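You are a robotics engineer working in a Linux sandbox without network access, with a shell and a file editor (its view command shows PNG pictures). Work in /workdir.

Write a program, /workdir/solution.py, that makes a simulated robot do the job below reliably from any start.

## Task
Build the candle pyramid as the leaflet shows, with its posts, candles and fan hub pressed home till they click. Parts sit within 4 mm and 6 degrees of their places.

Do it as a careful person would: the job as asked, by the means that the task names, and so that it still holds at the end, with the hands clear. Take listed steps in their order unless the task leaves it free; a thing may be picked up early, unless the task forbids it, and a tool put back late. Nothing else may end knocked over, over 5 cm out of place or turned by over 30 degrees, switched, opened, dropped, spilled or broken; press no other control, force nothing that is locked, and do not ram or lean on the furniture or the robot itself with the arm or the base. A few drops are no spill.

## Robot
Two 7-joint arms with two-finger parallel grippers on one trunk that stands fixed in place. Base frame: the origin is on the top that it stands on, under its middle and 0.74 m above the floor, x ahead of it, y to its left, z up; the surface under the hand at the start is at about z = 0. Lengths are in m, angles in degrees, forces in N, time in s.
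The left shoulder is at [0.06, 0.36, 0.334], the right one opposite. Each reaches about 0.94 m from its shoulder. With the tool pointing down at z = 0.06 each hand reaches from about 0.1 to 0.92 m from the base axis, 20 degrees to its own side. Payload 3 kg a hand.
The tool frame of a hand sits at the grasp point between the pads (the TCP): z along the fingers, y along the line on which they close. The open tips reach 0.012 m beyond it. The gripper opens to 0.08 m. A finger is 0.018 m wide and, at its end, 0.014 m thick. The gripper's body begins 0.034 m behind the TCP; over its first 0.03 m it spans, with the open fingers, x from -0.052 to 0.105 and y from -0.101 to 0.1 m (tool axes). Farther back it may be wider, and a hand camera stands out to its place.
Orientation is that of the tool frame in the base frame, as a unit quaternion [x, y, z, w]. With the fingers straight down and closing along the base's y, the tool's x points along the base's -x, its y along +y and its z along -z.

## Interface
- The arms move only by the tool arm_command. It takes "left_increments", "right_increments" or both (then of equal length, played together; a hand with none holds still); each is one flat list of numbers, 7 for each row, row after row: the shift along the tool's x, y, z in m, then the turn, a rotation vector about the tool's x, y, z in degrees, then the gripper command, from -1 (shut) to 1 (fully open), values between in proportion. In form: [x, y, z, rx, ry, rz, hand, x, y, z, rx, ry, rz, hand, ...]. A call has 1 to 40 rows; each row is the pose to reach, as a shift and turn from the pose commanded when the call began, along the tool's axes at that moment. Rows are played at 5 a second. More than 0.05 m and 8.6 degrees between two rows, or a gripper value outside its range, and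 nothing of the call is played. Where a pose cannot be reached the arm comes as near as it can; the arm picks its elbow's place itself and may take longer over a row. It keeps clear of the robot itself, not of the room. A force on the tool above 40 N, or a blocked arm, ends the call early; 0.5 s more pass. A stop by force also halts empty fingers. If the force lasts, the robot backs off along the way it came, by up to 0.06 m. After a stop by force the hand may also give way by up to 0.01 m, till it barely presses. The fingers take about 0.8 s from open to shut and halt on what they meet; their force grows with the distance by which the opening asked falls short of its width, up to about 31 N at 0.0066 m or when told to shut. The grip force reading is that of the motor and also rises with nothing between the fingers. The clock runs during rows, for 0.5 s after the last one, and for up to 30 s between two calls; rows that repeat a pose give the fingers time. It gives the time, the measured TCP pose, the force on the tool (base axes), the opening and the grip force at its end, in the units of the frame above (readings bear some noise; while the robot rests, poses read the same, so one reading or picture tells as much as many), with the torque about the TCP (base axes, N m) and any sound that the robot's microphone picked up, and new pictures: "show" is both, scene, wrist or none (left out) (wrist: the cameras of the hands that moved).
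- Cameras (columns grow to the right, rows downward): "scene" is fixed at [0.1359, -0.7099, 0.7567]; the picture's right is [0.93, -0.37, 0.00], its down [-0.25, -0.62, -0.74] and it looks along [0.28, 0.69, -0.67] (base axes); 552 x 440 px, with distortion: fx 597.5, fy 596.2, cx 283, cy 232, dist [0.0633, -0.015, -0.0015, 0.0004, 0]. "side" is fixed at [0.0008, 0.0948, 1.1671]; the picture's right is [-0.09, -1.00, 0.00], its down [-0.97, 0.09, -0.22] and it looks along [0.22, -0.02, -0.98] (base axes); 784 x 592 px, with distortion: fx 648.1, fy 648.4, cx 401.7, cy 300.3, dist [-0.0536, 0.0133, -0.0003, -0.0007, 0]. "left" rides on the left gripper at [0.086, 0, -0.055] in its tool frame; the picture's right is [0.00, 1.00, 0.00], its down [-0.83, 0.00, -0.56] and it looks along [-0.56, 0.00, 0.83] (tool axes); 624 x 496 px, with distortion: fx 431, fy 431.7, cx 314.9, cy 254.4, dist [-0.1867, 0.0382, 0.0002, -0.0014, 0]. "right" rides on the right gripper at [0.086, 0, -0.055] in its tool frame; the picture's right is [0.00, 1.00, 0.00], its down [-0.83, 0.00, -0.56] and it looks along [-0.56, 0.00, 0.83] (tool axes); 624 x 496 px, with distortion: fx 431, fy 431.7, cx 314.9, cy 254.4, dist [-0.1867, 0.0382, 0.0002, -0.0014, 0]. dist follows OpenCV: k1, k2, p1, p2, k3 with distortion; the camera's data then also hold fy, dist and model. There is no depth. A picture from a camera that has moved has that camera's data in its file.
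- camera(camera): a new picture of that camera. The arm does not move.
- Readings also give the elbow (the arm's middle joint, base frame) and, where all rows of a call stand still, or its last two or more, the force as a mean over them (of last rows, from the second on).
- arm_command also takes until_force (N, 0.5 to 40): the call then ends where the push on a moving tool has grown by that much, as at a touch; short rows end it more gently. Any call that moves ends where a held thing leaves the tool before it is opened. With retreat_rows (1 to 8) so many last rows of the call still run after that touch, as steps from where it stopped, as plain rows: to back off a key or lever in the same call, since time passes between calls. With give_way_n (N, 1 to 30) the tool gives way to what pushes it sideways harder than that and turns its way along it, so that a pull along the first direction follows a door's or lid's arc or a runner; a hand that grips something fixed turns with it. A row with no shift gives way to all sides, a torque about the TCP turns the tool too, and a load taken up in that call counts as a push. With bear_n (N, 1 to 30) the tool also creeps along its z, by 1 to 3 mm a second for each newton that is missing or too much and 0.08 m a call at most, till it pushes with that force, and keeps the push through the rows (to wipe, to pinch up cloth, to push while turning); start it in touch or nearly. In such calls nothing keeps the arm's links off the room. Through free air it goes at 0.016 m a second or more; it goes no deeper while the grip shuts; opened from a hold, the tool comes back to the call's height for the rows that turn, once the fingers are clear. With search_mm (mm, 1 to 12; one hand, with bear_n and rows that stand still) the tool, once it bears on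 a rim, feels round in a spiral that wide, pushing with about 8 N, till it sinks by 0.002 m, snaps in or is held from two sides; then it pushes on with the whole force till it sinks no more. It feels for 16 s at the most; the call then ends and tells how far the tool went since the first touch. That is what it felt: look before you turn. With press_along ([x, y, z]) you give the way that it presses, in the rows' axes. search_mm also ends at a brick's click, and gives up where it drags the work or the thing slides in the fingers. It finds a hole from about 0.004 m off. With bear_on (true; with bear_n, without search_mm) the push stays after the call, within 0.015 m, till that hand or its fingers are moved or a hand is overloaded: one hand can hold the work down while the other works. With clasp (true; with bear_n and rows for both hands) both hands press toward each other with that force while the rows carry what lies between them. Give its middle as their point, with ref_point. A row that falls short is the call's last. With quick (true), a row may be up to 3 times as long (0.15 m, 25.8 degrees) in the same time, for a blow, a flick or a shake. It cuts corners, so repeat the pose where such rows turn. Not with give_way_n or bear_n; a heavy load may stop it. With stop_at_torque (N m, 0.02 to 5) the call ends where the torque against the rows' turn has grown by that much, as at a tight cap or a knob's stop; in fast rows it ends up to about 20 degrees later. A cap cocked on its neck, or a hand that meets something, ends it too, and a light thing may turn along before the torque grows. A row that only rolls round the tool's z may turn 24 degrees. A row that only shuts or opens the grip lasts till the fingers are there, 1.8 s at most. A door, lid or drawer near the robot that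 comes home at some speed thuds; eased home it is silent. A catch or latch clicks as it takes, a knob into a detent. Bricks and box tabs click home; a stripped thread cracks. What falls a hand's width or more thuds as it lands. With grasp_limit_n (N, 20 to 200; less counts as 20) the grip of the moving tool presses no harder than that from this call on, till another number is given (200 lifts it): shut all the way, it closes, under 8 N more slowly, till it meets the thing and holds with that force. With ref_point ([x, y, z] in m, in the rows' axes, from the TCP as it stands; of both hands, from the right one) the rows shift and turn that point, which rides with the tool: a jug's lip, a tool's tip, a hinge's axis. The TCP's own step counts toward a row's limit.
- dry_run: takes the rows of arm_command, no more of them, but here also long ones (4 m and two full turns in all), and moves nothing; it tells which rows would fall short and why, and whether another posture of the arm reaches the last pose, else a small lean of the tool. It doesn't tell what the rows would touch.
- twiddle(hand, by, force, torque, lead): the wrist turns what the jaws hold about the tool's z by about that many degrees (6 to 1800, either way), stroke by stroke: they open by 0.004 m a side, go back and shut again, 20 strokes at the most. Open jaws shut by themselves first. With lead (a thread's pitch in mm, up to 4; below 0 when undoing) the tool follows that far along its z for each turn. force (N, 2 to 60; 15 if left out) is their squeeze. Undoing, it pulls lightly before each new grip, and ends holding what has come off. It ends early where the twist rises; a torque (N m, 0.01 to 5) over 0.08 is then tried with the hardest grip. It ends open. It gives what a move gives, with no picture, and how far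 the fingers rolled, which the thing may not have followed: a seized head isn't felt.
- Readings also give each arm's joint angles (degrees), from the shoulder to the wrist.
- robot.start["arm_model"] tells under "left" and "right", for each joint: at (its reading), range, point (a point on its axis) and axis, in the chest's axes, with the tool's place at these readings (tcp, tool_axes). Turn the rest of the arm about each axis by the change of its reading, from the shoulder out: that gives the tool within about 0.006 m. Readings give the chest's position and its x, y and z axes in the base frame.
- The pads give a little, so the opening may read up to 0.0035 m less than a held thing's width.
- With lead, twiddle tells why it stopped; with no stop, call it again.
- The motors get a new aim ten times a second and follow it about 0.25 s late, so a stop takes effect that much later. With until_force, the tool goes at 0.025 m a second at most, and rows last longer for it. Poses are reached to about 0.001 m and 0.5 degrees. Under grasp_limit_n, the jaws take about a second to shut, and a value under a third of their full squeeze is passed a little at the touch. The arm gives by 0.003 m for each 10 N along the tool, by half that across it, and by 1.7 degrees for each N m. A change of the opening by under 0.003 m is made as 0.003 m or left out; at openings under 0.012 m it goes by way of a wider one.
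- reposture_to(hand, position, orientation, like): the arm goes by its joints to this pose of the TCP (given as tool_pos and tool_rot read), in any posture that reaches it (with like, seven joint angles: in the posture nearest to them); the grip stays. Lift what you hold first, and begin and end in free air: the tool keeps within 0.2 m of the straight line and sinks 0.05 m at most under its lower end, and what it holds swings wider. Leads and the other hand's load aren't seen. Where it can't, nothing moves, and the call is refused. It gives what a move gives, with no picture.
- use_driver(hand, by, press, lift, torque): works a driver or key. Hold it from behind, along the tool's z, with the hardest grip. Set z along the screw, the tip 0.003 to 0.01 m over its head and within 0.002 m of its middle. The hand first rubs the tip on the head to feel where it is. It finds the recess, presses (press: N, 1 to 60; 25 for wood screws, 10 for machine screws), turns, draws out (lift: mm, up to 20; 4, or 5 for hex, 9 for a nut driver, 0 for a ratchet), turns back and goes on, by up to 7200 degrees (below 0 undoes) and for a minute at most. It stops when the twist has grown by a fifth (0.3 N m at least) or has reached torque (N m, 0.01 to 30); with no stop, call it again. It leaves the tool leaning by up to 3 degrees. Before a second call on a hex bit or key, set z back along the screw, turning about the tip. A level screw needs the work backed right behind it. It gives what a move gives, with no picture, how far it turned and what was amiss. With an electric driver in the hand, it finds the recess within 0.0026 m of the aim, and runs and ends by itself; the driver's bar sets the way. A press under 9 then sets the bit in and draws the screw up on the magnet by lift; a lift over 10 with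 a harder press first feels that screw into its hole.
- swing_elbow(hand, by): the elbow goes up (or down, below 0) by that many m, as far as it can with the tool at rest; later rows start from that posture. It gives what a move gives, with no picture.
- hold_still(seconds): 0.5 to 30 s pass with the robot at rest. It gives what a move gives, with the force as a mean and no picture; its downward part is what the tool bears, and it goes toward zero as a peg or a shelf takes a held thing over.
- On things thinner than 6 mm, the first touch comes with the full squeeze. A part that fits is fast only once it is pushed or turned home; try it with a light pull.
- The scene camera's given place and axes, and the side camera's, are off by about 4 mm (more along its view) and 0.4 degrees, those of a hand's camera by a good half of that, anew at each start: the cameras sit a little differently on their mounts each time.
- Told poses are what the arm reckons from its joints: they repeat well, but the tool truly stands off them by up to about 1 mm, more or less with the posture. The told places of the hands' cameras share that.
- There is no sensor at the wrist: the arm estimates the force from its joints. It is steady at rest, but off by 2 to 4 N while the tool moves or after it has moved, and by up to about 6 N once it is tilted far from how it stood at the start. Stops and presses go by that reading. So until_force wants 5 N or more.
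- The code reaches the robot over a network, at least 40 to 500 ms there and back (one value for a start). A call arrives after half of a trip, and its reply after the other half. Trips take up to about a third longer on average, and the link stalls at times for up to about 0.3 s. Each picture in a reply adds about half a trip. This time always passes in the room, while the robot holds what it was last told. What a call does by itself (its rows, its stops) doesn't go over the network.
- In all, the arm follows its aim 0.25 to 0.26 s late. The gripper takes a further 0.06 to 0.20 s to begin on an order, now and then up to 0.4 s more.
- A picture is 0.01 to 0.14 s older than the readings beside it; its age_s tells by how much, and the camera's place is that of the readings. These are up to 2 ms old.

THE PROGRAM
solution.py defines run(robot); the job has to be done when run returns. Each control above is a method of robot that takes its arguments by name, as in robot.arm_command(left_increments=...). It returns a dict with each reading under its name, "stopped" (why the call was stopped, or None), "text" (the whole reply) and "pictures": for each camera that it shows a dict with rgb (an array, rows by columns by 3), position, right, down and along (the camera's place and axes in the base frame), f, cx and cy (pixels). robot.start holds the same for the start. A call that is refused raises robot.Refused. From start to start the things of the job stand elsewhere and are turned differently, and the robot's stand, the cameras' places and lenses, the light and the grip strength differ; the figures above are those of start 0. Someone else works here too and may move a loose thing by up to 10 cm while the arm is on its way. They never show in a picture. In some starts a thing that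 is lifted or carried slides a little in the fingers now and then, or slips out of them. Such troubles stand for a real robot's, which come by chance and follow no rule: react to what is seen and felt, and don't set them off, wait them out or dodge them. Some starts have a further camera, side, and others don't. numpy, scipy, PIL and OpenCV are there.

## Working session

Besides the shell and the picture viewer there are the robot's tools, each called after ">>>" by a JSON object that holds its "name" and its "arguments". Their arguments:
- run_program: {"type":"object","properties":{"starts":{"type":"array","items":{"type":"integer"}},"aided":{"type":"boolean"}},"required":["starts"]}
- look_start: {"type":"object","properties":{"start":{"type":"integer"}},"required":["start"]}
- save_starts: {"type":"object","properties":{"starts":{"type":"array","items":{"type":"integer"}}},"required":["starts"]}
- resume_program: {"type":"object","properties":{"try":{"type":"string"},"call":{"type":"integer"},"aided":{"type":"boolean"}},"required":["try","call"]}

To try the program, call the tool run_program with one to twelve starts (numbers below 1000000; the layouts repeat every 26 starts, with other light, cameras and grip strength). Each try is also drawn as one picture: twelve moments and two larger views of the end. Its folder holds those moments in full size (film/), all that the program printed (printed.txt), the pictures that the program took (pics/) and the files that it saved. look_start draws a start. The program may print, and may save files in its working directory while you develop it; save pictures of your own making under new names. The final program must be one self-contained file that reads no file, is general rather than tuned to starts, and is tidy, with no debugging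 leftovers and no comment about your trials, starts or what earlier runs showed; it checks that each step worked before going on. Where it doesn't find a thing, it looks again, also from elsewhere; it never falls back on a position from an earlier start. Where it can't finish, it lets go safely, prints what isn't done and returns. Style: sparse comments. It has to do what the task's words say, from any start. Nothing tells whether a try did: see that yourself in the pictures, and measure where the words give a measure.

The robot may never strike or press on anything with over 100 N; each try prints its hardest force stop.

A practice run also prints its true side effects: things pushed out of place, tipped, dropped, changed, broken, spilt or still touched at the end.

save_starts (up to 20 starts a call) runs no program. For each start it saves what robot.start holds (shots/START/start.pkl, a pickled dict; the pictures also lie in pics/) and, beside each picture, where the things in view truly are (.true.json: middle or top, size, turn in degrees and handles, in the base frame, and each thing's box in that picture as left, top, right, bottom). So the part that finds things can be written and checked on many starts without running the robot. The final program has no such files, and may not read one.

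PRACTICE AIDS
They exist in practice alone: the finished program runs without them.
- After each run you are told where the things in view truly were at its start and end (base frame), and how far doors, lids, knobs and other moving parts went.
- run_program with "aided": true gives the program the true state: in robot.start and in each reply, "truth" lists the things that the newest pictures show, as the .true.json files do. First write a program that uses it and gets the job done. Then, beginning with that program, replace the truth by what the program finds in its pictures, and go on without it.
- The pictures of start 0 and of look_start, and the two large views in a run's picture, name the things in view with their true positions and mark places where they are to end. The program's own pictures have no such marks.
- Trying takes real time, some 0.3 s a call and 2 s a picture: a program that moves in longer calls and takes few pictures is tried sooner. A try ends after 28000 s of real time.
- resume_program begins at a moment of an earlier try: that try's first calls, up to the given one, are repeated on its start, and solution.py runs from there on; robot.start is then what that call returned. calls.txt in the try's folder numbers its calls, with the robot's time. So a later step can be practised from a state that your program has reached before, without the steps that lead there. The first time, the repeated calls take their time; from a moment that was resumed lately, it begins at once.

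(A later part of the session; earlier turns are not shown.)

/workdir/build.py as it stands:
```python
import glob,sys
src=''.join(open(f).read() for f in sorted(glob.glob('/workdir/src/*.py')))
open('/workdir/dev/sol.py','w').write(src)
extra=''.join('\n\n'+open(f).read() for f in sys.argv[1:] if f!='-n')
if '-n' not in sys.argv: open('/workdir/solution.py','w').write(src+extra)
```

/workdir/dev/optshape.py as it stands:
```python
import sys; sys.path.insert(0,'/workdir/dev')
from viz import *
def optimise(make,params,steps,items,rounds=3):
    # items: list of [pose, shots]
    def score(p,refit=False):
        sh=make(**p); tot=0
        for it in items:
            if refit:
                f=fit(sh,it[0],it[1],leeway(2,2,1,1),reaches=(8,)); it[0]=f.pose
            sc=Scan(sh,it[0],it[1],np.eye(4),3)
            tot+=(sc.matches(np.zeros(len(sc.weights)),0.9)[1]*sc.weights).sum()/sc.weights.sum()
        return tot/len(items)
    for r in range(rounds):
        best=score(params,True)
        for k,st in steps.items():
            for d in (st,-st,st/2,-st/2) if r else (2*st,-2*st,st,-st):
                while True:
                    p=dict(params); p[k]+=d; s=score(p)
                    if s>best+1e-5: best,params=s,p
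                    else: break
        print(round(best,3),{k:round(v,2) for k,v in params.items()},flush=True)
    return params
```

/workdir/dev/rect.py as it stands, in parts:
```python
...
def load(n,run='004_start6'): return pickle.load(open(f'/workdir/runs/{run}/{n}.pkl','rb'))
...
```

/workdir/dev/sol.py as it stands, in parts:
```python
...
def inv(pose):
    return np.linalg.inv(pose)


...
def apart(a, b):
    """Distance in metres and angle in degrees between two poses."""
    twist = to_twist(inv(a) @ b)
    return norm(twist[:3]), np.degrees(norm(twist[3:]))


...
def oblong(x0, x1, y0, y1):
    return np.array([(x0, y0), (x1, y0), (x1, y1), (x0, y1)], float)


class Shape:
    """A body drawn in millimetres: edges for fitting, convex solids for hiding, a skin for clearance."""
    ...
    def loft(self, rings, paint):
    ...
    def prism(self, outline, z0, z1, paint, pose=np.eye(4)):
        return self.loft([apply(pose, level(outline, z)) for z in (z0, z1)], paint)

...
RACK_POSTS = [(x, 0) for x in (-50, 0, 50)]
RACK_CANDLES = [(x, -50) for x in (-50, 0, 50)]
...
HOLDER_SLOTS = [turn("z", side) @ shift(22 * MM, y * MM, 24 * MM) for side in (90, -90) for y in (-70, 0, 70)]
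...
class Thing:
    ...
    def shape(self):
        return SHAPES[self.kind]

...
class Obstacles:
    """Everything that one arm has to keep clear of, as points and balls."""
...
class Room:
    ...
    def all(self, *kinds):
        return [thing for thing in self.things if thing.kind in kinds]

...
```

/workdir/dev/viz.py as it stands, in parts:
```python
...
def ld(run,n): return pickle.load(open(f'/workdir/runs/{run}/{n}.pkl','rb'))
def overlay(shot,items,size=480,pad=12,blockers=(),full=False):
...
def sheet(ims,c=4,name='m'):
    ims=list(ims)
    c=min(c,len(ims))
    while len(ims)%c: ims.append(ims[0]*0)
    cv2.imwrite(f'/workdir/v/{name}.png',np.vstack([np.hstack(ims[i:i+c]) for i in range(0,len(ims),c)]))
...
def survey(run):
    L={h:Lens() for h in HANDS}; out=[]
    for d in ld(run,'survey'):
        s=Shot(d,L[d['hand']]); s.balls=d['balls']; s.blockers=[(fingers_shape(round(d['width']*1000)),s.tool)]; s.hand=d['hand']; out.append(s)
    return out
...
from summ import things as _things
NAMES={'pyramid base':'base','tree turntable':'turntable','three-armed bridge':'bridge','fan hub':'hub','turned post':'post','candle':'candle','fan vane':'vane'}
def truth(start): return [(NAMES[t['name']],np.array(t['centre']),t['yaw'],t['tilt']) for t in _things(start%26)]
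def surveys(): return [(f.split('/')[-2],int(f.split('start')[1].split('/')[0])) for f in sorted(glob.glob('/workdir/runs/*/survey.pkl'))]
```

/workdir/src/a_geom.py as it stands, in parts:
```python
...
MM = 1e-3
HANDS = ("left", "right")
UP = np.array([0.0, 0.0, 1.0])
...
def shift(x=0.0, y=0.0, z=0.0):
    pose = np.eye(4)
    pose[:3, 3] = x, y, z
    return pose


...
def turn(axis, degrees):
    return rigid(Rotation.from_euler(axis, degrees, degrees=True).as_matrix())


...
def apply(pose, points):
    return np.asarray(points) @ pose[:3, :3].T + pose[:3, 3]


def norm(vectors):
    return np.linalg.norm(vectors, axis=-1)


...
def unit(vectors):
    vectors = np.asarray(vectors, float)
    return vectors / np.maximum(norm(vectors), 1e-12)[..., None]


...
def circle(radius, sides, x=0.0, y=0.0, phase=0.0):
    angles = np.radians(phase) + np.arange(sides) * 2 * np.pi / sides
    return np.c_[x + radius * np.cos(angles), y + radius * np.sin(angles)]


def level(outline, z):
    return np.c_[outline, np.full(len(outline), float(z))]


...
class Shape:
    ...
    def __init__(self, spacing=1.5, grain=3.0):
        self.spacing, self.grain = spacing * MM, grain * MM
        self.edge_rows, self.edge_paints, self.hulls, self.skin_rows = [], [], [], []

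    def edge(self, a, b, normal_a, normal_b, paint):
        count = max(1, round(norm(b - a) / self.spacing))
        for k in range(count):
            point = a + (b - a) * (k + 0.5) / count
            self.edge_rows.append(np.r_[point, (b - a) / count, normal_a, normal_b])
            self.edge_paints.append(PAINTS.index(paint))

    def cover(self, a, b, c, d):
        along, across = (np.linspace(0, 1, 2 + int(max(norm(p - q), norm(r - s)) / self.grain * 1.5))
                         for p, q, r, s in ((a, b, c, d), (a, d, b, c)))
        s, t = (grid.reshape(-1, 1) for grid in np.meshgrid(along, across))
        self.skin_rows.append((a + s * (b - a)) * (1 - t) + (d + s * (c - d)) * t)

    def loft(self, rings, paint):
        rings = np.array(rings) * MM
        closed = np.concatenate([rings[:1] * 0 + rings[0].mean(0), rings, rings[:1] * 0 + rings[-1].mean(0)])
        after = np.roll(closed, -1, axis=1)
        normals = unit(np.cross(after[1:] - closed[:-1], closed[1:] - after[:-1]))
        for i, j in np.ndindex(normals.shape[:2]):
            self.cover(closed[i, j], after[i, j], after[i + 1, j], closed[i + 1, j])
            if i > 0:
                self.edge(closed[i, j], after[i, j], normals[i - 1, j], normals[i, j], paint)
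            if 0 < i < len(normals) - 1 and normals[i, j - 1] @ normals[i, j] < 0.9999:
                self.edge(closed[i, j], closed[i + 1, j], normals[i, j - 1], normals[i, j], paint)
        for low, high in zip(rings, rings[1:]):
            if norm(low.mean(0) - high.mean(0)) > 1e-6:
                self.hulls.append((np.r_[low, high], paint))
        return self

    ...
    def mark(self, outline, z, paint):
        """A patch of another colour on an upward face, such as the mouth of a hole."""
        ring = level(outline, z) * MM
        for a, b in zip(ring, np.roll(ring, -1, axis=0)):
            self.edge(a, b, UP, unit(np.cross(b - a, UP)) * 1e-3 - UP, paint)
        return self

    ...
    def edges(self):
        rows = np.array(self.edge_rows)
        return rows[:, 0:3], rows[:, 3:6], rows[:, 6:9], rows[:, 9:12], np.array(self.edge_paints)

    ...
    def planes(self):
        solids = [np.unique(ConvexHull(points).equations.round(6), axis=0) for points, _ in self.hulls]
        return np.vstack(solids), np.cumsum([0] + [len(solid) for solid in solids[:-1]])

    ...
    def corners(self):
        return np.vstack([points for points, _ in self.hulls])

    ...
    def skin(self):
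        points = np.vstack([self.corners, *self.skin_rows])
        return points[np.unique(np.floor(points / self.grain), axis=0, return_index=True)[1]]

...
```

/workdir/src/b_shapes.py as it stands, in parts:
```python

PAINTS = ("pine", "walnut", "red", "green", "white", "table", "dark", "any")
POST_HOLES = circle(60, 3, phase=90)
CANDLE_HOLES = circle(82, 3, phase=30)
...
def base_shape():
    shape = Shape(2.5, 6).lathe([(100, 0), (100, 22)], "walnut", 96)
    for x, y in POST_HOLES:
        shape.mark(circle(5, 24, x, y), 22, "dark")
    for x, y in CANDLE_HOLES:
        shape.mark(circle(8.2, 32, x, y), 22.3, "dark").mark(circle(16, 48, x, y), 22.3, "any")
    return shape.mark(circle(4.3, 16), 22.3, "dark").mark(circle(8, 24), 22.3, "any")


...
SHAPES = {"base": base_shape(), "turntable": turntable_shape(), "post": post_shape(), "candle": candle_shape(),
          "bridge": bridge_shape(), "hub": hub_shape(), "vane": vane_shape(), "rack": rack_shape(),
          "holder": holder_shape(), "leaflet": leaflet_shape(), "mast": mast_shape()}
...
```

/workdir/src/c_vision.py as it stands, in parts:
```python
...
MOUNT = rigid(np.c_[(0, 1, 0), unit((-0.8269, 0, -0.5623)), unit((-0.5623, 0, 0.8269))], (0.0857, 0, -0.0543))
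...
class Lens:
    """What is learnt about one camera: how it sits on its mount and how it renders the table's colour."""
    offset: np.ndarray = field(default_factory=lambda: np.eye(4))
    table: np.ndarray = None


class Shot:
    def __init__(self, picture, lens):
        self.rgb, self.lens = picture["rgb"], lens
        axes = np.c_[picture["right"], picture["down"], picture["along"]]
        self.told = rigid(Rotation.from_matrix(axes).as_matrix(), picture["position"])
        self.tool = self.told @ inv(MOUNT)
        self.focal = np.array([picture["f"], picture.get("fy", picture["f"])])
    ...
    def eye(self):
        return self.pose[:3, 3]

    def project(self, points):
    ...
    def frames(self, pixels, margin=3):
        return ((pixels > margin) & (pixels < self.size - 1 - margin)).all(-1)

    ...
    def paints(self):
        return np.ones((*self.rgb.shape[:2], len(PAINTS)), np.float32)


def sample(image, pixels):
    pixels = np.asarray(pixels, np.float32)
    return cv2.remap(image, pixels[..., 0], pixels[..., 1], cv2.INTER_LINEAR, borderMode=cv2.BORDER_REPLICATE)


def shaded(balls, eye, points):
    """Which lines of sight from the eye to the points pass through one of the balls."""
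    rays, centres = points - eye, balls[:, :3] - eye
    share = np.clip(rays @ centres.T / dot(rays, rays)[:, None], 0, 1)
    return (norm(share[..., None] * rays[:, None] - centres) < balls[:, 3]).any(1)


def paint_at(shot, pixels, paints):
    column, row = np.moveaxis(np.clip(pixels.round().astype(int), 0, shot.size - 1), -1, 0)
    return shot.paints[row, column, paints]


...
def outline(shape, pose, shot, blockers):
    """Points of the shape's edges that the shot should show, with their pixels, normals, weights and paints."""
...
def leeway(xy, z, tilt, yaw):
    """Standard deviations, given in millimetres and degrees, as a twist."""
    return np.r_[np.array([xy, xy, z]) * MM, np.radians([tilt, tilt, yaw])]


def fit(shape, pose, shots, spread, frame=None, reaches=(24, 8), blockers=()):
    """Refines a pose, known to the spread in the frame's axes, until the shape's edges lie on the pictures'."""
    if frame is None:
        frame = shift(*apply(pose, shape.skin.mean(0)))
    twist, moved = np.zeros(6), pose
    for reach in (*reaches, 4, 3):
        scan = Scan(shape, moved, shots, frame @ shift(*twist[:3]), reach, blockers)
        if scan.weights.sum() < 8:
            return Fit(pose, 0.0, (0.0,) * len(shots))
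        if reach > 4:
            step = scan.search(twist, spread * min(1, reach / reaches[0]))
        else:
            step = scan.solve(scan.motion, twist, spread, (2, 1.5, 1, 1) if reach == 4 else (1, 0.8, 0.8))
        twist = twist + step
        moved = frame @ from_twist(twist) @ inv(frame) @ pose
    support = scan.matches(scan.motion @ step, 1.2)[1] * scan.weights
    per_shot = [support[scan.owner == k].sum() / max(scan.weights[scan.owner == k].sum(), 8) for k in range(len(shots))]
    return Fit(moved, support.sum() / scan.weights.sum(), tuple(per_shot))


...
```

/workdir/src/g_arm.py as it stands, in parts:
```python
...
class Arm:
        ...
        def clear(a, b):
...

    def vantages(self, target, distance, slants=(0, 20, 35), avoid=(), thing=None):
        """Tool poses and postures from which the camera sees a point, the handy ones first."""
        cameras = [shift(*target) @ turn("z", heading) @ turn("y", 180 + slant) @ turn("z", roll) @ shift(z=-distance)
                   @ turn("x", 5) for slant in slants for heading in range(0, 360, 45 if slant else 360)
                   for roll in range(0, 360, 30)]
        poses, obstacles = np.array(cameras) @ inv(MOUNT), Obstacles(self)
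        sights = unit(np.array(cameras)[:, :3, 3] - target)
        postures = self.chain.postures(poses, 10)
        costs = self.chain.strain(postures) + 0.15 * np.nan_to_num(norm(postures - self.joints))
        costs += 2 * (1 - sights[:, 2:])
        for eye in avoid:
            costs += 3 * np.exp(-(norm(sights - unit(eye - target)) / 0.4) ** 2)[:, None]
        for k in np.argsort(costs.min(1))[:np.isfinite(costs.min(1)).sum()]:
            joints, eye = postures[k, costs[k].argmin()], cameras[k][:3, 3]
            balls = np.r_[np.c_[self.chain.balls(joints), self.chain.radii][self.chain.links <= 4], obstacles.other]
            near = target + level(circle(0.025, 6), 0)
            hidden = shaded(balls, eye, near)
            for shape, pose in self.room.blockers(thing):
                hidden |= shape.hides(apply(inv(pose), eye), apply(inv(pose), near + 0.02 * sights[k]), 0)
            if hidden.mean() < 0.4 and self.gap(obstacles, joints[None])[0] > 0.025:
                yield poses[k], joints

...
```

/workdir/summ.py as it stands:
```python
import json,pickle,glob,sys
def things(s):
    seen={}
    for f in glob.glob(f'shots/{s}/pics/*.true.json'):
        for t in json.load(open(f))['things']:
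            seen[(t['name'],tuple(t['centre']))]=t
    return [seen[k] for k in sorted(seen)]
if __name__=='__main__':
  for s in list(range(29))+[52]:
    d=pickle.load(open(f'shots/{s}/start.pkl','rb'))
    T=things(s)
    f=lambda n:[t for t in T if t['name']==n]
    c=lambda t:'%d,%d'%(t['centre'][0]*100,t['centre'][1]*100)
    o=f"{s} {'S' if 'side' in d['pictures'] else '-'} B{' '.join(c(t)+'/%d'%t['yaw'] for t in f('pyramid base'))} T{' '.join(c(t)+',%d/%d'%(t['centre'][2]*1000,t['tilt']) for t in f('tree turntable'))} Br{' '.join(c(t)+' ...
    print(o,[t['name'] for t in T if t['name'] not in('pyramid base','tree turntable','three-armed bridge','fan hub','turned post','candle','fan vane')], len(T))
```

```bash
cd /workdir && python - <<'E'
p='src/a_geom.py'; s=open(p).read()
s=s.replace("""        self.edge_rows, self.edge_paints, self.hulls, self.skin_rows = [], [], [], []
""","""        self.edge_rows, self.hulls, self.skin_rows = [], [], []
""")
s=s.replace("""            self.edge_rows.append(np.r_[point, (b - a) / count, normal_a, normal_b])
            self.edge_paints.append(PAINTS.index(paint))
""","""            self.edge_rows.append(np.r_[point, (b - a) / count, normal_a, normal_b, PAINTS.index(paint)])
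""")
s=s.replace("def cover(self, a, b, c, d):","def cover(self, a, b, c, d, paint):")
s=s.replace("self.skin_rows.append((a + s * (b - a)) * (1 - t) + (d + s * (c - d)) * t)","self.skin_rows.append(level((a + s * (b - a)) * (1 - t) + (d + s * (c - d)) * t, PAINTS.index(paint)))")
s=s.replace("after[i + 1, j], closed[i + 1, j])","after[i + 1, j], closed[i + 1, j], paint)")
s=s.replace("self.hulls.append((np.r_[low, high], paint))","self.hulls.append(np.r_[low, high])")
s=s.replace("rows[:, 9:12], np.array(self.edge_paints)","rows[:, 9:12], rows[:, 12].astype(int)")
s=s.replace("for points, _ in self.hulls]\n        return np.vstack(solids)","for points in self.hulls]\n        return np.vstack(solids)")
s=s.replace("return np.vstack([points for points, _ in self.hulls])","return np.vstack(self.hulls)")
s=s.replace("points = np.vstack([self.corners, *self.skin_rows])","points = np.r_[self.corners, np.vstack(self.skin_rows)[:, :3]]")
s=s.replace("""        ring = level(outline, z) * MM
""","""        ring = level(outline, z) * MM
        self.skin_rows.append(level(0.75 * ring + 0.25 * ring.mean(0), PAINTS.index(paint)))
""")
open(p,'w').write(s)

p='src/b_shapes.py'; s=open(p).read()
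s=s.replace('''PAINTS = ("pine", "walnut", "red", "green", "white", "table", "dark", "any")
''','''# log(red / green) and log(green / blue) of each material less those of the table, and their spreads
COLOURS = {"pine": (0.12, 0.21, 0.035, 0.07), "walnut": (0.26, 0.11, 0.06, 0.07), "red": (0.64, -0.08, 0.2, 0.09),
           "green": (-0.42, 0.1, 0.16, 0.14), "white": (-0.025, -0.115, 0.022, 0.035), "brass": (0.1, 0.52, 0.09, 0.16),
           "table": (0, 0.005, 0.025, 0.05)}
PAINTS = (*COLOURS, "dark", "any")
''')
s=s.replace('mark(circle(16, 48, x, y), 22.3, "any")','mark(circle(16, 48, x, y), 22.3, "brass")')
open(p,'w').write(s)

p='src/c_vision.py'; s=open(p).read()
s=s.replace('''    table: np.ndarray = None
''','''    table: np.ndarray = None

    def learn_table(self, shots):
        tones = np.vstack([shot.tones[:360:4, ::4].reshape(-1, 3) for shot in shots])
        tones = tones[tones[:, 0] > np.percentile(tones[:, 0], 30)]
        counts, a, b = np.histogram2d(*tones[:, 1:].T, 100, [(-0.3, 0.5), (-0.2, 0.6)])
        i, j = np.unravel_index(ndimage.gaussian_filter(counts, (2, 4)).argmax(), counts.shape)
        self.table = np.median(tones[norm(tones[:, 1:] - (a[i], b[j])) < 0.05], axis=0).astype(np.float32)
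''')
s=s.replace('''        return np.ones((*self.rgb.shape[:2], len(PAINTS)), np.float32)
''','''        """For each pixel, how likely it shows each of the paints."""
        light, a, b = cv2.split(self.tones - self.lens.table)
        odds = np.dstack([(1 + (((a - a0) / da) ** 2 + ((b - b0) / db) ** 2) / 6) ** -4
                          for a0, b0, da, db in COLOURS.values()])
        odds[..., PAINTS.index("white")] *= light > -0.6
        odds /= odds.sum(-1, keepdims=True) + 0.02
        return np.dstack([odds, np.clip(-2 * light - 1.2, 0, 1), np.ones_like(light)])

    def open_view(self, blockers):
        """A mask of the pixels that show neither the robot nor any of the given shapes."""
        mask = np.ones(self.rgb.shape[:2], np.float32)
        solids = [apply(pose, hull) for shape, pose in [*blockers, *self.blockers] for hull in shape.hulls]
        round_ = unit(np.random.default_rng(0).normal(size=(80, 3)))
        for points in solids + [ball[:3] + 1.1 * ball[3] * round_ for ball in self.balls]:
            points = points[unit(points - self.eye) @ self.pose[:3, 2] > 0.3]
            if len(points) > 2:
                cv2.fillConvexPoly(mask, cv2.convexHull(self.project(points).round().astype(np.int32)), 0)
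        return cv2.erode(mask, np.ones((3, 3)), borderValue=0)
''')
s=s.replace("frame = shift(*apply(pose, shape.skin.mean(0)))","frame = shift(*apply(pose, shape.middle))")
open(p,'w').write(s)
E
cat > src/d_search.py <<'E'


# ---------------------------------------------------------------- searching the table

def resting(kind, pitch=0.0, roll=0.0, yaw=0.0):
    pose = turn("y", pitch) @ turn("x", roll) @ turn("z", yaw)
    return shift(z=-apply(pose, SHAPES[kind].corners)[:, 2].min()) @ pose


# the ways in which each thing can lie on the table, with the turn after which it looks the same again
RESTS = {
    "leaflet": [(np.eye(4), 360)], "base": [(np.eye(4), 120)], "rack": [(np.eye(4), 180)], "holder": [(np.eye(4), 180)],
    "turntable": [(np.eye(4), 120)] + [(resting("turntable", pitch, 0, yaw), 360)
                                       for pitch in (27.8, 103.4) for yaw in (0, 30, 60, 90)],
    "bridge": [(np.eye(4), 120), (resting("bridge", 180), 120)],
    "hub": [(np.eye(4), 60), (resting("hub", 90), 360), (resting("hub", 129.7), 360)],
    "post": [(resting("post", 90), 360)], "candle": [(resting("candle", 90), 360), (np.eye(4), 1)],
    "vane": [(resting("vane", 10.8, -30), 360)],
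}


class Chart:
    """The paints that several pictures agree on, in level layers over the table, with known things left out."""

    def __init__(self, shots, blockers, cell):
        self.shots, self.cell, self.layers = shots, cell, {}
        self.masks = [shot.open_view(blockers) for shot in shots]
        spots = np.array([shot.eye - shot.pose[:3, 2] * shot.eye[2] / min(shot.pose[2, 2], -0.4) for shot in shots])
        low, high = np.maximum(spots[:, :2].min(0) - 0.36, (-0.1, -1.2)), spots[:, :2].max(0) + 0.36
        self.grid = np.stack(np.meshgrid(*map(np.arange, low, high, (cell, cell)), [0.0], indexing="ij"), -1)[:, :, 0]

    def layer(self, height):
        index = round(height / self.cell / 2.5)
        if index not in self.layers:
            total, count = 0.03, 0.1
            for shot, mask in zip(self.shots, self.masks):
                pixels = shot.project(self.grid + UP * index * self.cell * 2.5)
                seen = sample(mask, pixels)[..., None]
                total, count = total + seen * sample(shot.paints, pixels), count + seen
            self.layers[index] = np.pad(np.moveaxis(total / count, -1, 0), ((0, 0), (60, 60), (60, 60)), constant_values=0.3)
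        return self.layers[index]

    def probes(self, shape, pose):
        """Points that should show a paint of the shape and points round it that should not, with their weights."""
        rng, rows = np.random.default_rng(0), np.vstack(shape.skin_rows)
        rows = rows[rows[:, 3] < PAINTS.index("table")]
        rows = rows[np.unique(np.floor(rows / shape.grain), axis=0, return_index=True)[1]]
        rows[:, :3] = apply(pose, rows[:, :3])
        share = np.bincount(rows[:, 3].astype(int))[rows[:, 3].astype(int)] ** -0.6
        inside = rng.choice(rows, 90, p=share / share.sum())
        outside = rng.choice(rows, 4000) + np.c_[3 * self.cell * unit(rng.normal(size=(4000, 2))), np.zeros((4000, 2))]
        outside = outside[cKDTree(rows[:, :2]).query(outside[:, :2])[0] > 1.3 * self.cell][:60]
        return np.r_[level(inside, 1 / len(inside)), level(outside, -1 / len(outside))]

    def guesses(self, kind, rests, least):
        """Poses at which the colours suggest such a thing, the likeliest first."""
        shape, (rows, columns), found = SHAPES[kind], self.grid.shape[:2], []
        for rest, period in rests:
            rest = shift(*-apply(rest, shape.middle)[:2]) @ rest
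            probes = self.probes(shape, rest)
            maps = [self.layer(z)[int(paint)] for _, _, z, paint, _ in probes]
            best, best_yaw = np.full((2, rows, columns), -1, np.float32)
            for yaw in np.arange(0, period, np.clip(np.degrees(1.6 * self.cell / norm(probes[:, :2]).max()), 3, 10)):
                score = np.zeros((rows, columns), np.float32)
                steps = (apply(turn("z", yaw), probes[:, :3])[:, :2] / self.cell).round().astype(int) + 60
                for values, (i, j), weight in zip(maps, steps, probes[:, 4]):
                    cv2.scaleAdd(values[i:i + rows, j:j + columns], weight, score, score)
                best_yaw[score > best], best = yaw, np.maximum(score, best)
            for i, j in np.argwhere((best == ndimage.maximum_filter(best, 9)) & (best > least)):
                found.append((best[i, j], shift(*self.grid[i, j]) @ turn("z", best_yaw[i, j]) @ rest))
        return sorted(found, key=lambda guess: -guess[0])
E
python build.py -n; cat > /tmp/t9.py <<'E'
import sys; sys.path.insert(0,'/workdir/dev')
from viz import *
ims=[]
for run,st in surveys():
    S=survey(run); T=truth(st)
    for h in HANDS:
        ss=[s for s in S if s.hand==h]; ss[0].lens.learn_table(ss)
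    t=time.time(); C=Chart(S,[],4*MM); o=f'{st}'
    g=Chart(S,[],12*MM).guesses('leaflet',RESTS['leaflet'],.25); o+=' L '+' '.join('%.2f'%a for a,_ in g[:4])
    for k,n in (('base',1),('rack',1),('holder',1),('turntable',5),('bridge',1),('hub',1),('vane',1)):
        g=C.guesses(k,RESTS[k][:n],.25); o+=' | '+k[:2]
        for a,p in g[:8 if k=='vane' else 2]:
            d=[norm(apply(p,SHAPES[k].middle)[:2]-c[:2]) for nm,c,_,_ in T if nm==k]
            o+=' %d'%(a*100)+('(%d)'%(min(d)*1000) if d else '')
    print(o,'%.1fs'%(time.time()-t))
    if st in (28,30,42):
        for s in (S[1],S[4]):
            col=np.array([(80,180,230),(30,60,120),(0,0,255),(0,200,0),(255,255,255),(0,255,255),(100,100,100)])
            ims.append(np.hstack([s.rgb[:,:,::-1],(s.paints[...,:7]@col).astype(np.uint8)])[::-2,::-2].copy())
sheet(ims,2)
E
python /tmp/t9.py
```

```text
0 L 0.36 0.31 0.29 0.28 | ba 66(3) | ra 54 48 | ho 44 35 | tu 54(3) 42(30) | br 61(5) 31(373) | hu 61(3) 34(547) | va 69(5) 64(0) 64(1) 62(2) 61(2) 61(3) 46(568) 44(558) 4.2s
28 L 0.33 0.29 0.29 0.28 | ba 64(4) | ra 44 41 | ho 40 28 | tu 50(1) 46(13) | br 66(2) 28(41) | hu 66(3) 32(529) | va 62(4) 60(6) 60(2) 49(3) 41(43) 37(91) 36(278) 35(368) 4.3s
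30 L 0.48 0.30 | ba 67(2) | ra 52 43 | ho 51 34 | tu 45(3) 41(28) | br 62(25) 29(46) | hu 64(3) 31(1132) | va 70(1) 67(3) 67(1) 67(2) 64(1) 63(2) 43(34) 43(41) 4.0s
35 L 0.39 0.39 0.36 0.27 | ba 59(4) | ra 39 35 | ho 47 36 | tu 53(5) 36(24) | br 61(2) 31(39) | hu 68(10) 28(1136) | va 69(5) 66(5) 65(4) 64(4) 45(40) 43(460) 42(36) 41(43) 4.0s
36 L 0.34 0.32 0.29 0.29 | ba 64(1) | ra 48 45 | ho 44 43 | tu 52(2) 46(11) | br 65(2) 32(39) | hu 63(1) 32(492) | va 67(2) 64(0) 62(1) 62(1) 62(3) 51(6) 44(38) 41(39) 4.5s
38 L 0.36 0.34 0.32 0.32 | ba 70(3) | ra 37 35 | ho 51 40 | tu 54(1) 39(29) | br 64(25) 61(4) | hu 66(3) 39(551) | va 70(0) 69(1) 68(2) 66(3) 61(2) 45(407) 43(40) 42(43) 6.4s
42 L 0.37 0.30 0.27 | ba 67(1) | ra 49 45 | ho 49 35 | tu 53(1) 45(31) | br 62(2) 62(27) | hu 63(5) 34(641) | va 68(3) 65(1) 64(3) 63(1) 60(1) 58(4) 42(37) 41(35) 4.5s
44 L 0.39 0.29 | ba 66(2) 25(82) | ra 53 43 | ho 52 32 | tu 45(1) 41(9) | br 65(28) 29(36) | hu 63(3) 27(1024) | va 68(3) 67(2) 67(2) 66(2) 65(0) 65(0) 43(42) 41(40) 5.2s
46 L 0.41 0.37 0.28 | ba 66(3) | ra 49 41 | ho 52 37 | tu 51(5) 41(28) | br 67(26) 31(42) | hu 69(2) | va 67(3) 65(1) 64(2) 59(2) 42(94) 41(16) 41(9) 39(37) 4.6s
49 L 0.32 0.30 0.29 | ba 59(1) | ra 40 35 | ho 50 33 | tu 57(4) 44(36) | br 62(4) 29(399) | hu 61(4) 36(823) | va 64(1) 63(4) 59(1) 59(1) 57(0) 48(486) 43(32) 43(9) 4.1s
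```

View /workdir/v/m.png

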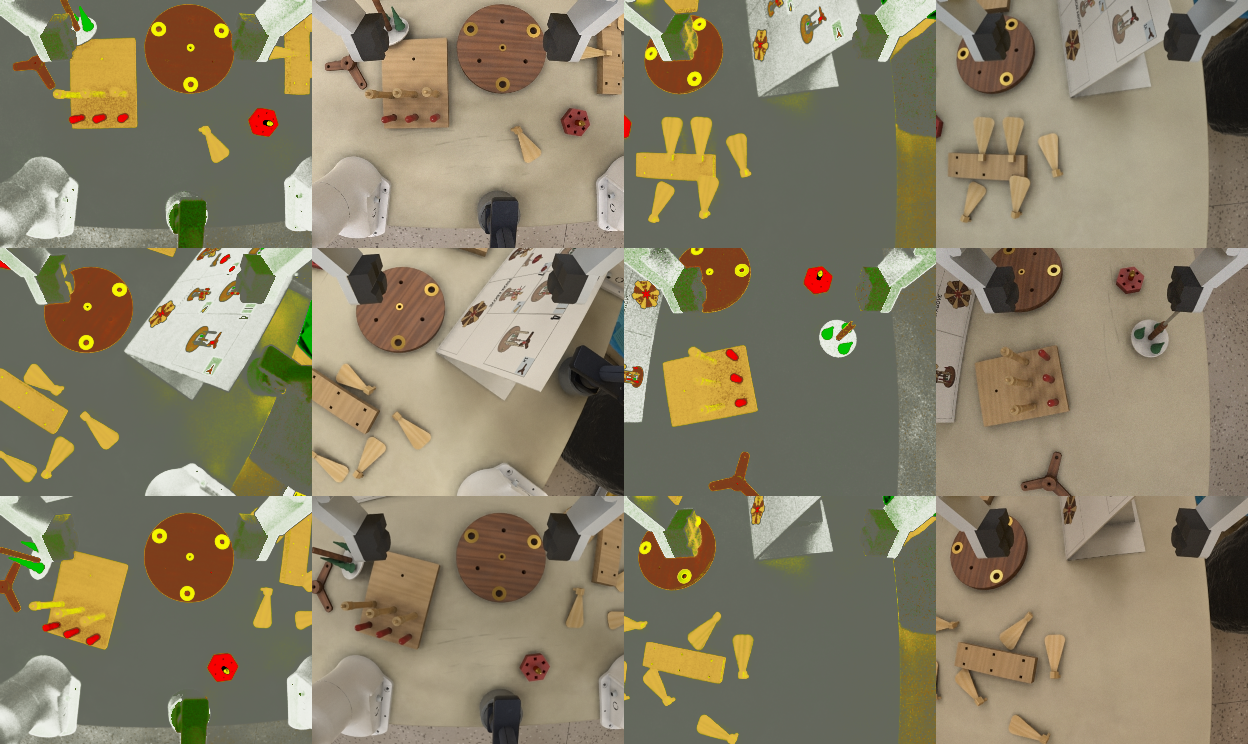

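```bash
cd /workdir && python - <<'E'
p='src/d_search.py'; s=open(p).read()
s=s.replace("rest = shift(*-apply(rest, shape.middle)[:2]) @ rest","rest = shift(*-apply(rest, shape.middle)[:2] * (period >= 180)) @ rest")
s=s.replace("> 1.3 * self.cell][:60]","> 1.7 * self.cell][:60]")
open(p,'w').write(s)
p='src/g_arm.py'; s=open(p).read()
s=s.replace("def vantages(self, target, distance, slants=(0, 20, 35), avoid=(), thing=None):","def vantages(self, target, distance, slants=(0, 20, 35), unlike=(), rolled=False, thing=None):")
s=s.replace("""        cameras = [shift(*target) @ turn("z", heading) @ turn("y", 180 + slant) @ turn("z", roll) @ shift(z=-distance)
                   @ turn("x", 5) for slant in slants for heading in range(0, 360, 45 if slant else 360)
                   for roll in range(0, 360, 30)]
        poses, obstacles = np.array(cameras) @ inv(MOUNT), Obstacles(self)
        sights = unit(np.array(cameras)[:, :3, 3] - target)
""","""        cameras = shift(*target) @ np.array([turn("ZYZ", (heading, 180 + slant, roll)) for slant in slants
                                             for heading in range(0, 360, 45 if slant else 360)
                                             for roll in range(0, 360, 30)]) @ shift(z=-distance) @ turn("x", -5)
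        poses, sights, obstacles = cameras @ inv(MOUNT), unit(cameras[:, :3, 3] - target), Obstacles(self)
""")
s=s.replace("""        for eye in avoid:
            costs += 3 * np.exp(-(norm(sights - unit(eye - target)) / 0.4) ** 2)[:, None]
""","""        for shot in unlike:
            costs += 3 * np.exp(-(norm(sights - unit(shot.eye - target)) / 0.4) ** 2)[:, None]
            costs += rolled * 0.6 * (cameras[:, :3, 0] @ shot.pose[:3, 0])[:, None]
""")
open(p,'w').write(s)
E
cat > src/h_survey.py <<'E'


# ---------------------------------------------------------------- finding the parts

WANTED = {"base": 1, "leaflet": 1, "rack": 1, "holder": 1, "turntable": 1, "bridge": 1, "hub": 1,
          "post": 3, "candle": 3, "vane": 6}
SURVEYS = [[(0.58, 0.45), (0.3, 0.42), (0.27, 0.08), (0.62, 0.12)],
           [(0.45, 0.25), (0.45, 0.62), (0.2, 0.78), (0.6, 0.85), (0.78, 0.3), (0.45, 0.0)]]


def showing(shots, point, count=4):
    """The shots that have the best view of a point."""
    def merit(shot):
        pixel = shot.project(point)
        return -norm(pixel - shot.size * (0.5, 0.42)) - 1000 * shaded(shot.balls, shot.eye, point[None])[0]
    return sorted((shot for shot in shots if shot.frames(shot.project(point), -40)), key=merit)[-count:]


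def stored_poses(room, kind):
    """The poses in which the rack or the holder keeps things of a kind, each with that seat."""
    slots = {"post": [shift(x * MM, y * MM, 0.01) for x, y in RACK_POSTS],
             "candle": [shift(x * MM, y * MM, 0.01) for x, y in RACK_CANDLES],
             "vane": [slot @ turn("y", 2) for slot in HOLDER_SLOTS]}.get(kind, [])
    return [(seat.pose @ slot, seat) for seat in room.all("holder" if kind == "vane" else "rack") for slot in slots]


def overlaps(room, kind, pose):
    points = apply(pose, SHAPES[kind].skin[::7])
    near = [thing.skin for thing in room.things if thing.kind == kind or kind != "leaflet"]
    reach = 0.05 if kind == "leaflet" else 0.004
    return bool(near) and (cKDTree(np.vstack(near)).query(points, distance_upper_bound=reach)[0] < reach).mean() > 0.3


def oriented_rack(pose, shots):
    """The rack's outline is the same both ways round; its candles and its empty hole tell them apart."""
    def merit(option):
        candles = apply(option, [(x * MM, y * MM, z) for x, y in RACK_CANDLES for z in (0.035, 0.05, 0.065)])
        red = [paint_at(shot, shot.project(candles), PAINTS.index("red")).mean() for shot in showing(shots, candles[4])]
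        return sum(red) + fit(SHAPES["rack"], option, shots, leeway(1, 0.1, 0.01, 0.5), reaches=()).quality
    return max((pose, pose @ shift(0, 0.05) @ turn("z", 180)), key=merit)


def search(room, kind, shots, chart):
    """Adds the things of a kind that the pictures show and the room doesn't know yet."""
    shape, found = SHAPES[kind], []
    spread = {"leaflet": leeway(15, 2, 0.5, 4), "vane": leeway(5, 5, 6, 5), "turntable": leeway(4, 2, 2, 8)}.get(
        kind, leeway(4, 0.5, 0.2, 4))
    for pose, seat in stored_poses(room, kind):
        result = fit(shape, pose, showing(shots, apply(pose, shape.middle)), leeway(1, 0.5, 0.7, 1), reaches=(5,),
                     blockers=room.blockers(None))
        found.append((result.quality + 0.2, result, seat))
    for score, pose in chart.guesses(kind, RESTS[kind], 0.25)[:4 + 3 * WANTED[kind]]:
        views = shots if kind == "leaflet" else showing(shots, apply(pose, shape.middle))
        result = fit(shape, pose, views, spread, reaches=(40 if kind == "leaflet" else 14, 6), blockers=room.blockers(None))
        found.append((result.quality + 0.3 * score, result, None))
    for _, result, seat in sorted(found, key=lambda entry: -entry[0]):
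        if len(room.all(kind)) < WANTED[kind] + (kind == "leaflet") and result.quality > 0.3 \
                and not overlaps(room, kind, result.pose):
            room.things.append(Thing(kind, oriented_rack(result.pose, shots) if kind == "rack" else result.pose, seat))


def search_all(room, shots):
    for kinds in (["leaflet"], ["base", "turntable", "bridge", "hub"], ["rack", "holder"], ["candle", "post", "vane"]):
        kinds = [kind for kind in kinds if len(room.all(kind)) < WANTED[kind]]
        if kinds and shots:
            chart = Chart(shots, room.blockers(None), (10 if kinds == ["leaflet"] else 4) * MM)
            for kind in kinds:
                search(room, kind, shots, chart)
E
sed -i 's/^    twist, moved = np.zeros(6), pose$/    twist, moved = np.zeros(6), pose\n    if not shots:\n        return Fit(pose)/' src/c_vision.py
python build.py -n; cat > dev/t_survey.py <<'E'
import sys; sys.path.insert(0,'/workdir/dev')
from viz import *
class Fake:
    def __init__(s,st): s.start=pickle.load(open(f'/workdir/shots/{st%26}/start.pkl','rb'))
_fit=sol.fit; Q={}
def fit2(shape,*a,**k):
    r=_fit(shape,*a,**k); Q.setdefault(id(shape),[]).append(r); return r
sol.fit=fit2
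ims=[]; sel=[int(a) for a in sys.argv[1:]]
for run,st in surveys():
    if sel and st not in sel: continue
    S=survey(run); T=truth(st); Q.clear()
    B=[shift(*c[:2])@turn('z',y) for n,c,y,_ in T if n=='base'][0]
    for h in HANDS:
        ss=[s for s in S if s.hand==h]; ss[0].lens.learn_table(ss)
        if 'offset' in ld(run,'survey')[0]: ss[0].lens.offset=[d['offset'] for d in ld(run,'survey') if d['hand']==h][0]; continue
        fs=[(_fit(SHAPES['base'],B,[s],leeway(5,4,.1,1)),s) for s in showing(ss,B[:3,3],2)]
        d=[(B[:3,3]-f.pose[:3,3])@s.pose[:3,:3] for f,s in fs if f.quality>.4]
        if d: ss[0].lens.offset=shift(*np.mean(d,0))
    room=Room(Fake(st)); t=time.time(); search_all(room,S); o=f'{st} {time.time()-t:.0f}s'
    for k in WANTED:
        o+=' |'+k[:2]; used=[]
        for th in room.all(k):
            d=[norm(th.middle-c) for nm,c,_,_ in T if nm==k]; r=min(Q[id(th.shape)],key=lambda r:norm(apply(r.pose,th.shape.middle)-th.middle))
            o+=' %d'%(r.quality*100)+('(%d)'%(min(d)*1000) if d and min(d)>.0025 and k!='bridge' else '')
        rest=[r.quality for r in Q.get(id(SHAPES[k]),[]) if all(norm(apply(r.pose,th.shape.middle)-th.middle)>.02 for th in room.all(k))]
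        o+=' /%d'%(max(rest,default=0)*100)+' MISSING'*(len(room.all(k))<WANTED[k])
    print(o,flush=True)
    pickle.dump([(t.kind,t.pose,t.seat and t.seat.kind) for t in room.things],open(f'/workdir/dev/rooms/{st%26}.pkl','wb'))
    L=room.reply; s=Shot(L['pictures']['side' if 'side' in L['pictures'] else 'scene'],Lens()); im=s.rgb[:,:,::-1].copy()
    for th in room.things:
        for u,v in outline(th.shape,th.pose,s,[])[1]: im[int(v+.5),int(u+.5)]=(255,0,0)
    ims.append(cv2.resize(im[:480,60:724],(620,448)))
sheet(ims[:9],3)
E
mkdir -p dev/rooms; time python dev/t_survey.py
```

```text
0 15s |ba 67 /0 |le 43 /33 |ra 46 /35 |ho 33 /24 |tu 63 /29 |br 57 /9 |hu 59 /9 |po 30(3) /29 MISSING |ca 73(3) 71(3) 70(3) /40 |va 62 59 57 57 56 52 /22
28 16s |ba 58 /0 |le /14 MISSING |ra 39 /24 |ho /26 MISSING |tu 54(3) /17 |br 55 /29 |hu 58 /8 |po /28 MISSING |ca 68 64 63 /45 |va 52(4) 52(7) 44(2) 44(8) 38(409) 35(4) /24
30 14s |ba 62 /0 |le 45 /0 |ra 38 /8 |ho 35 /17 |tu 59(3) /28 |br 43 /9 |hu 62 /33 |po /28 MISSING |ca 62 58(2) 51 /40 |va 63(5) 61(6) 61(5) 60(4) 58(6) 55(6) /29
35 14s |ba 68 /0 |le 38 /12 |ra 49 /32 |ho /29 MISSING |tu 60(5) /23 |br 65 /11 |hu 58 /36 |po /29 MISSING |ca 61 53 52 /45 |va 61(5) 54(6) 52(6) 48(4) 34(11) 33(12) /29
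36 14s |ba 57 /0 |le /17 MISSING |ra 36 /23 |ho 31 /22 |tu 58(4) /16 |br 57 /7 |hu 41 /13 |po /25 MISSING |ca 59 57 52 /47 |va 55(3) 55(3) 52(8) 53(4) 51(4) 45(4) /44
38 18s |ba 58(3) /0 |le /29 MISSING |ra 43 /25 |ho 34 /22 |tu 64(5) /24 |br 68 /9 |hu 53(2) /12 |po /27 MISSING |ca 67(2) 55(2) 47(2) /36 |va 63(5) 61(5) 60 57(3) 56(11) 54(5) /21
42 16s |ba 63 /0 |le /27 MISSING |ra 53 /25 |ho /26 MISSING |tu 66(4) /25 |br 59 /27 |hu 55 /10 |po /29 MISSING |ca 69(3) 69(3) 58(3) /48 |va 56(4) 56(5) 52(4) 51 49(3) 45 /34
44 16s |ba 60 /0 |le 34 /0 |ra 44 /35 |ho 32 /18 |tu 40(3) /22 |br 44 /7 |hu 50 /33 |po /29 MISSING |ca 63 52 39 /38 |va 64(3) 60(3) 59 58(4) 57(3) 54(2) /28
46 16s |ba 61 /0 |le /19 MISSING |ra 54 /28 |ho 30 /24 |tu 66(3) /28 |br 63 /9 |hu 59(3) /24 |po /26 MISSING |ca 72 64 63 /39 |va 69(5) 65(5) 64(6) 64(6) 61(6) 53(2) /36
49 15s |ba 60 /0 |le 33 /12 |ra 40 /23 |ho 31 /17 |tu 64(3) /22 |br 60 /8 |hu 54 /8 |po /27 MISSING |ca 64 61 60 /49 |va 60(7) 58(4) 55(5) 53(2) 52 55(6) /23
real	2m40.775s
user	4m7.758s
sys	0m2.719s
```

View /workdir/v/m.png

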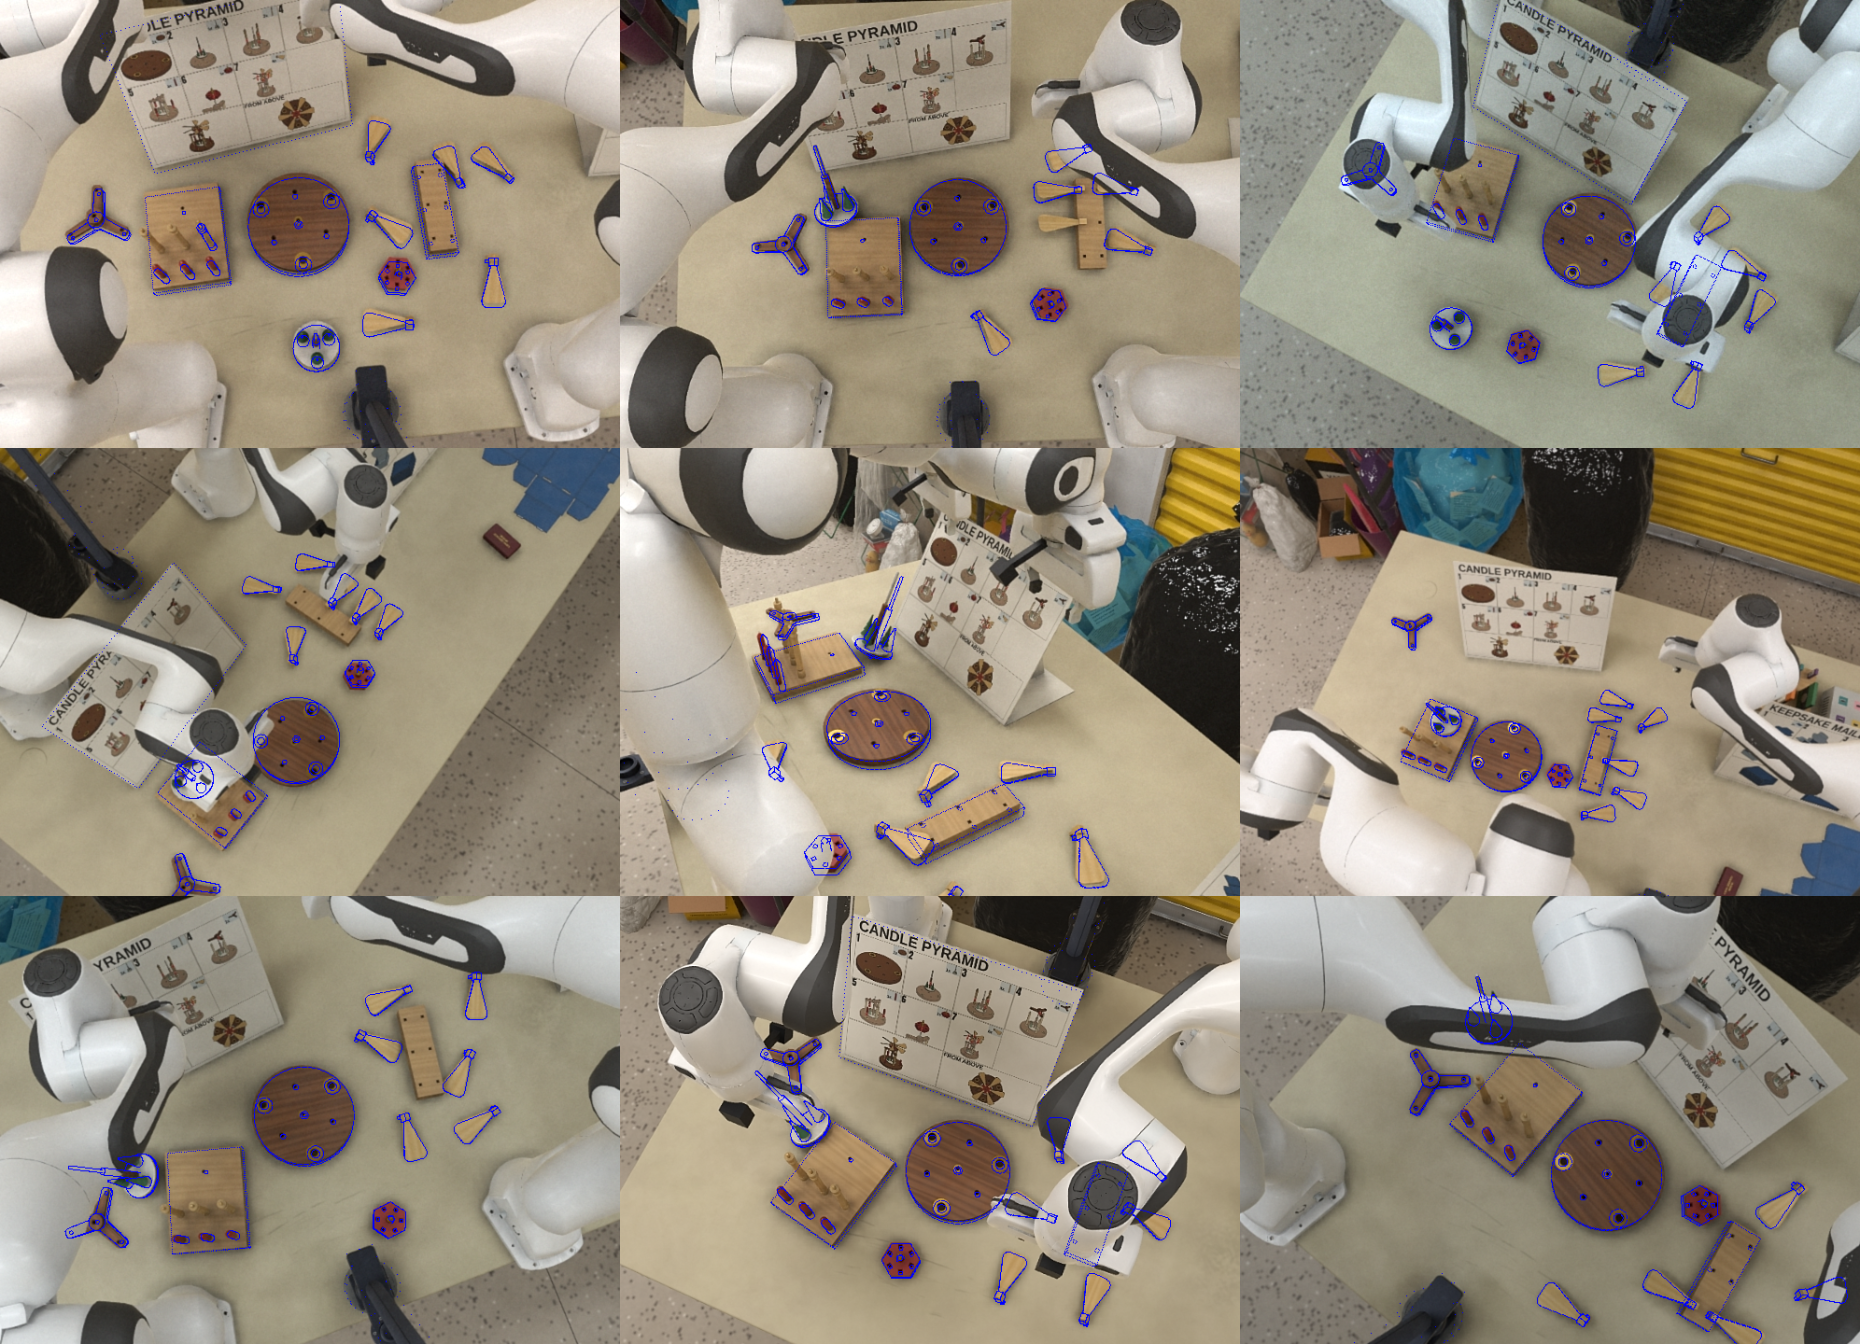

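```bash
cd /workdir && cat > /tmp/t10.py <<'E'
import sys; sys.path.insert(0,'/workdir/dev')
from optshape import *
import inspect
def dflt(f): return {k:v.default for k,v in inspect.signature(f).parameters.items()}
def holder(L=90,W=30,h=22,a=70,b=20,hw=3.2):
    shape = Shape(3, 4).prism(oblong(-L, L, -W, W), 0, h, "pine")
    for x in (-a,0,a):
        for y in (-b,b): shape.mark(oblong(-hw, hw, -hw, hw) + (x,y), h, "dark")
    return shape
def rack(W=75,y0=-75,y1=125,h=22,py=80):
    return Shape(4, 6).prism(oblong(-W, W, y0, y1), 0, h, "pine").mark(circle(3.6, 16, 0,py), h, "dark")
def leaf(W=212,z0=4,z1=260,y1=150):
    return Shape(8, 10).loft([level(oblong(-W, W, y, y + 2), z) for y, z in ((0, z0), (y1, z1))], "white")
ims=[]
for kind,make,steps,sp in (('holder',holder,dict(L=1,W=1,h=.5,a=1,b=1,hw=.25),leeway(4,2,.2,2)),('rack',rack,dict(W=.5,y0=1,y1=1,h=.5),leeway(4,2,.2,2)),('leaflet',leaf,dict(W=1,z0=1,z1=1,y1=1),leeway(6,2,.3,2))):
    items=[]
    for run,st in surveys():
        if st not in (0,30,44,49): continue
        S=survey(run)
        for h in HANDS:
            ss=[s for s in S if s.hand==h]; ss[0].lens.learn_table(ss)
        p=[p for k,p,_ in pickle.load(open(f'dev/rooms/{st%26}.pkl','rb')) if k==kind][0]
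        for s in showing(S,apply(p,SHAPES[kind].middle),2): items.append([fit(make(),p,[s],sp).pose,[s]])
    P=optimise(make,dflt(make),steps,items)
    print([round(it[0][2,3]*1000,1) for it in items])
    ims+=[overlay(it[1][0],[(make(**P),it[0])],450) for it in items[1::2][:4]]
sheet(ims,4)
E
time python /tmp/t10.py | sed 's/np.float64//g'
```

```text
0.384 {'L': 90, 'W': 30, 'h': 21.0, 'a': 65, 'b': 18, 'hw': 2.2}
0.42 {'L': 90, 'W': 30, 'h': 20.75, 'a': 64.5, 'b': 19.5, 'hw': 2.2}
0.431 {'L': 90, 'W': 30, 'h': 20.5, 'a': 64.5, 'b': 19.5, 'hw': 2.2}
[(5.1), (-1.2), (-15.1), (-14.0), (-7.5), (-1.7), (0.4), (1.4)]
0.555 {'W': 75, 'y0': -75, 'y1': 125, 'h': 22, 'py': 80}
0.556 {'W': 75, 'y0': -75, 'y1': 125, 'h': 22, 'py': 80}
0.556 {'W': 75, 'y0': -75, 'y1': 125, 'h': 21.75, 'py': 80}
[(-8.7), (-8.6), (-7.6), (-8.4), (-6.3), (-6.3), (-6.9), (-5.7)]
0.484 {'W': 212, 'z0': 4, 'z1': 260, 'y1': 150}
0.485 {'W': 212, 'z0': 3.5, 'z1': 260, 'y1': 150}
0.486 {'W': 212, 'z0': 3.0, 'z1': 260, 'y1': 150}
[(-3.3), (-4.0), (0.1), (0.9), (3.7), (-3.0), (0.5), (3.8)]
real	0m10.082s
user	0m14.462s
sys	0m0.304s
```

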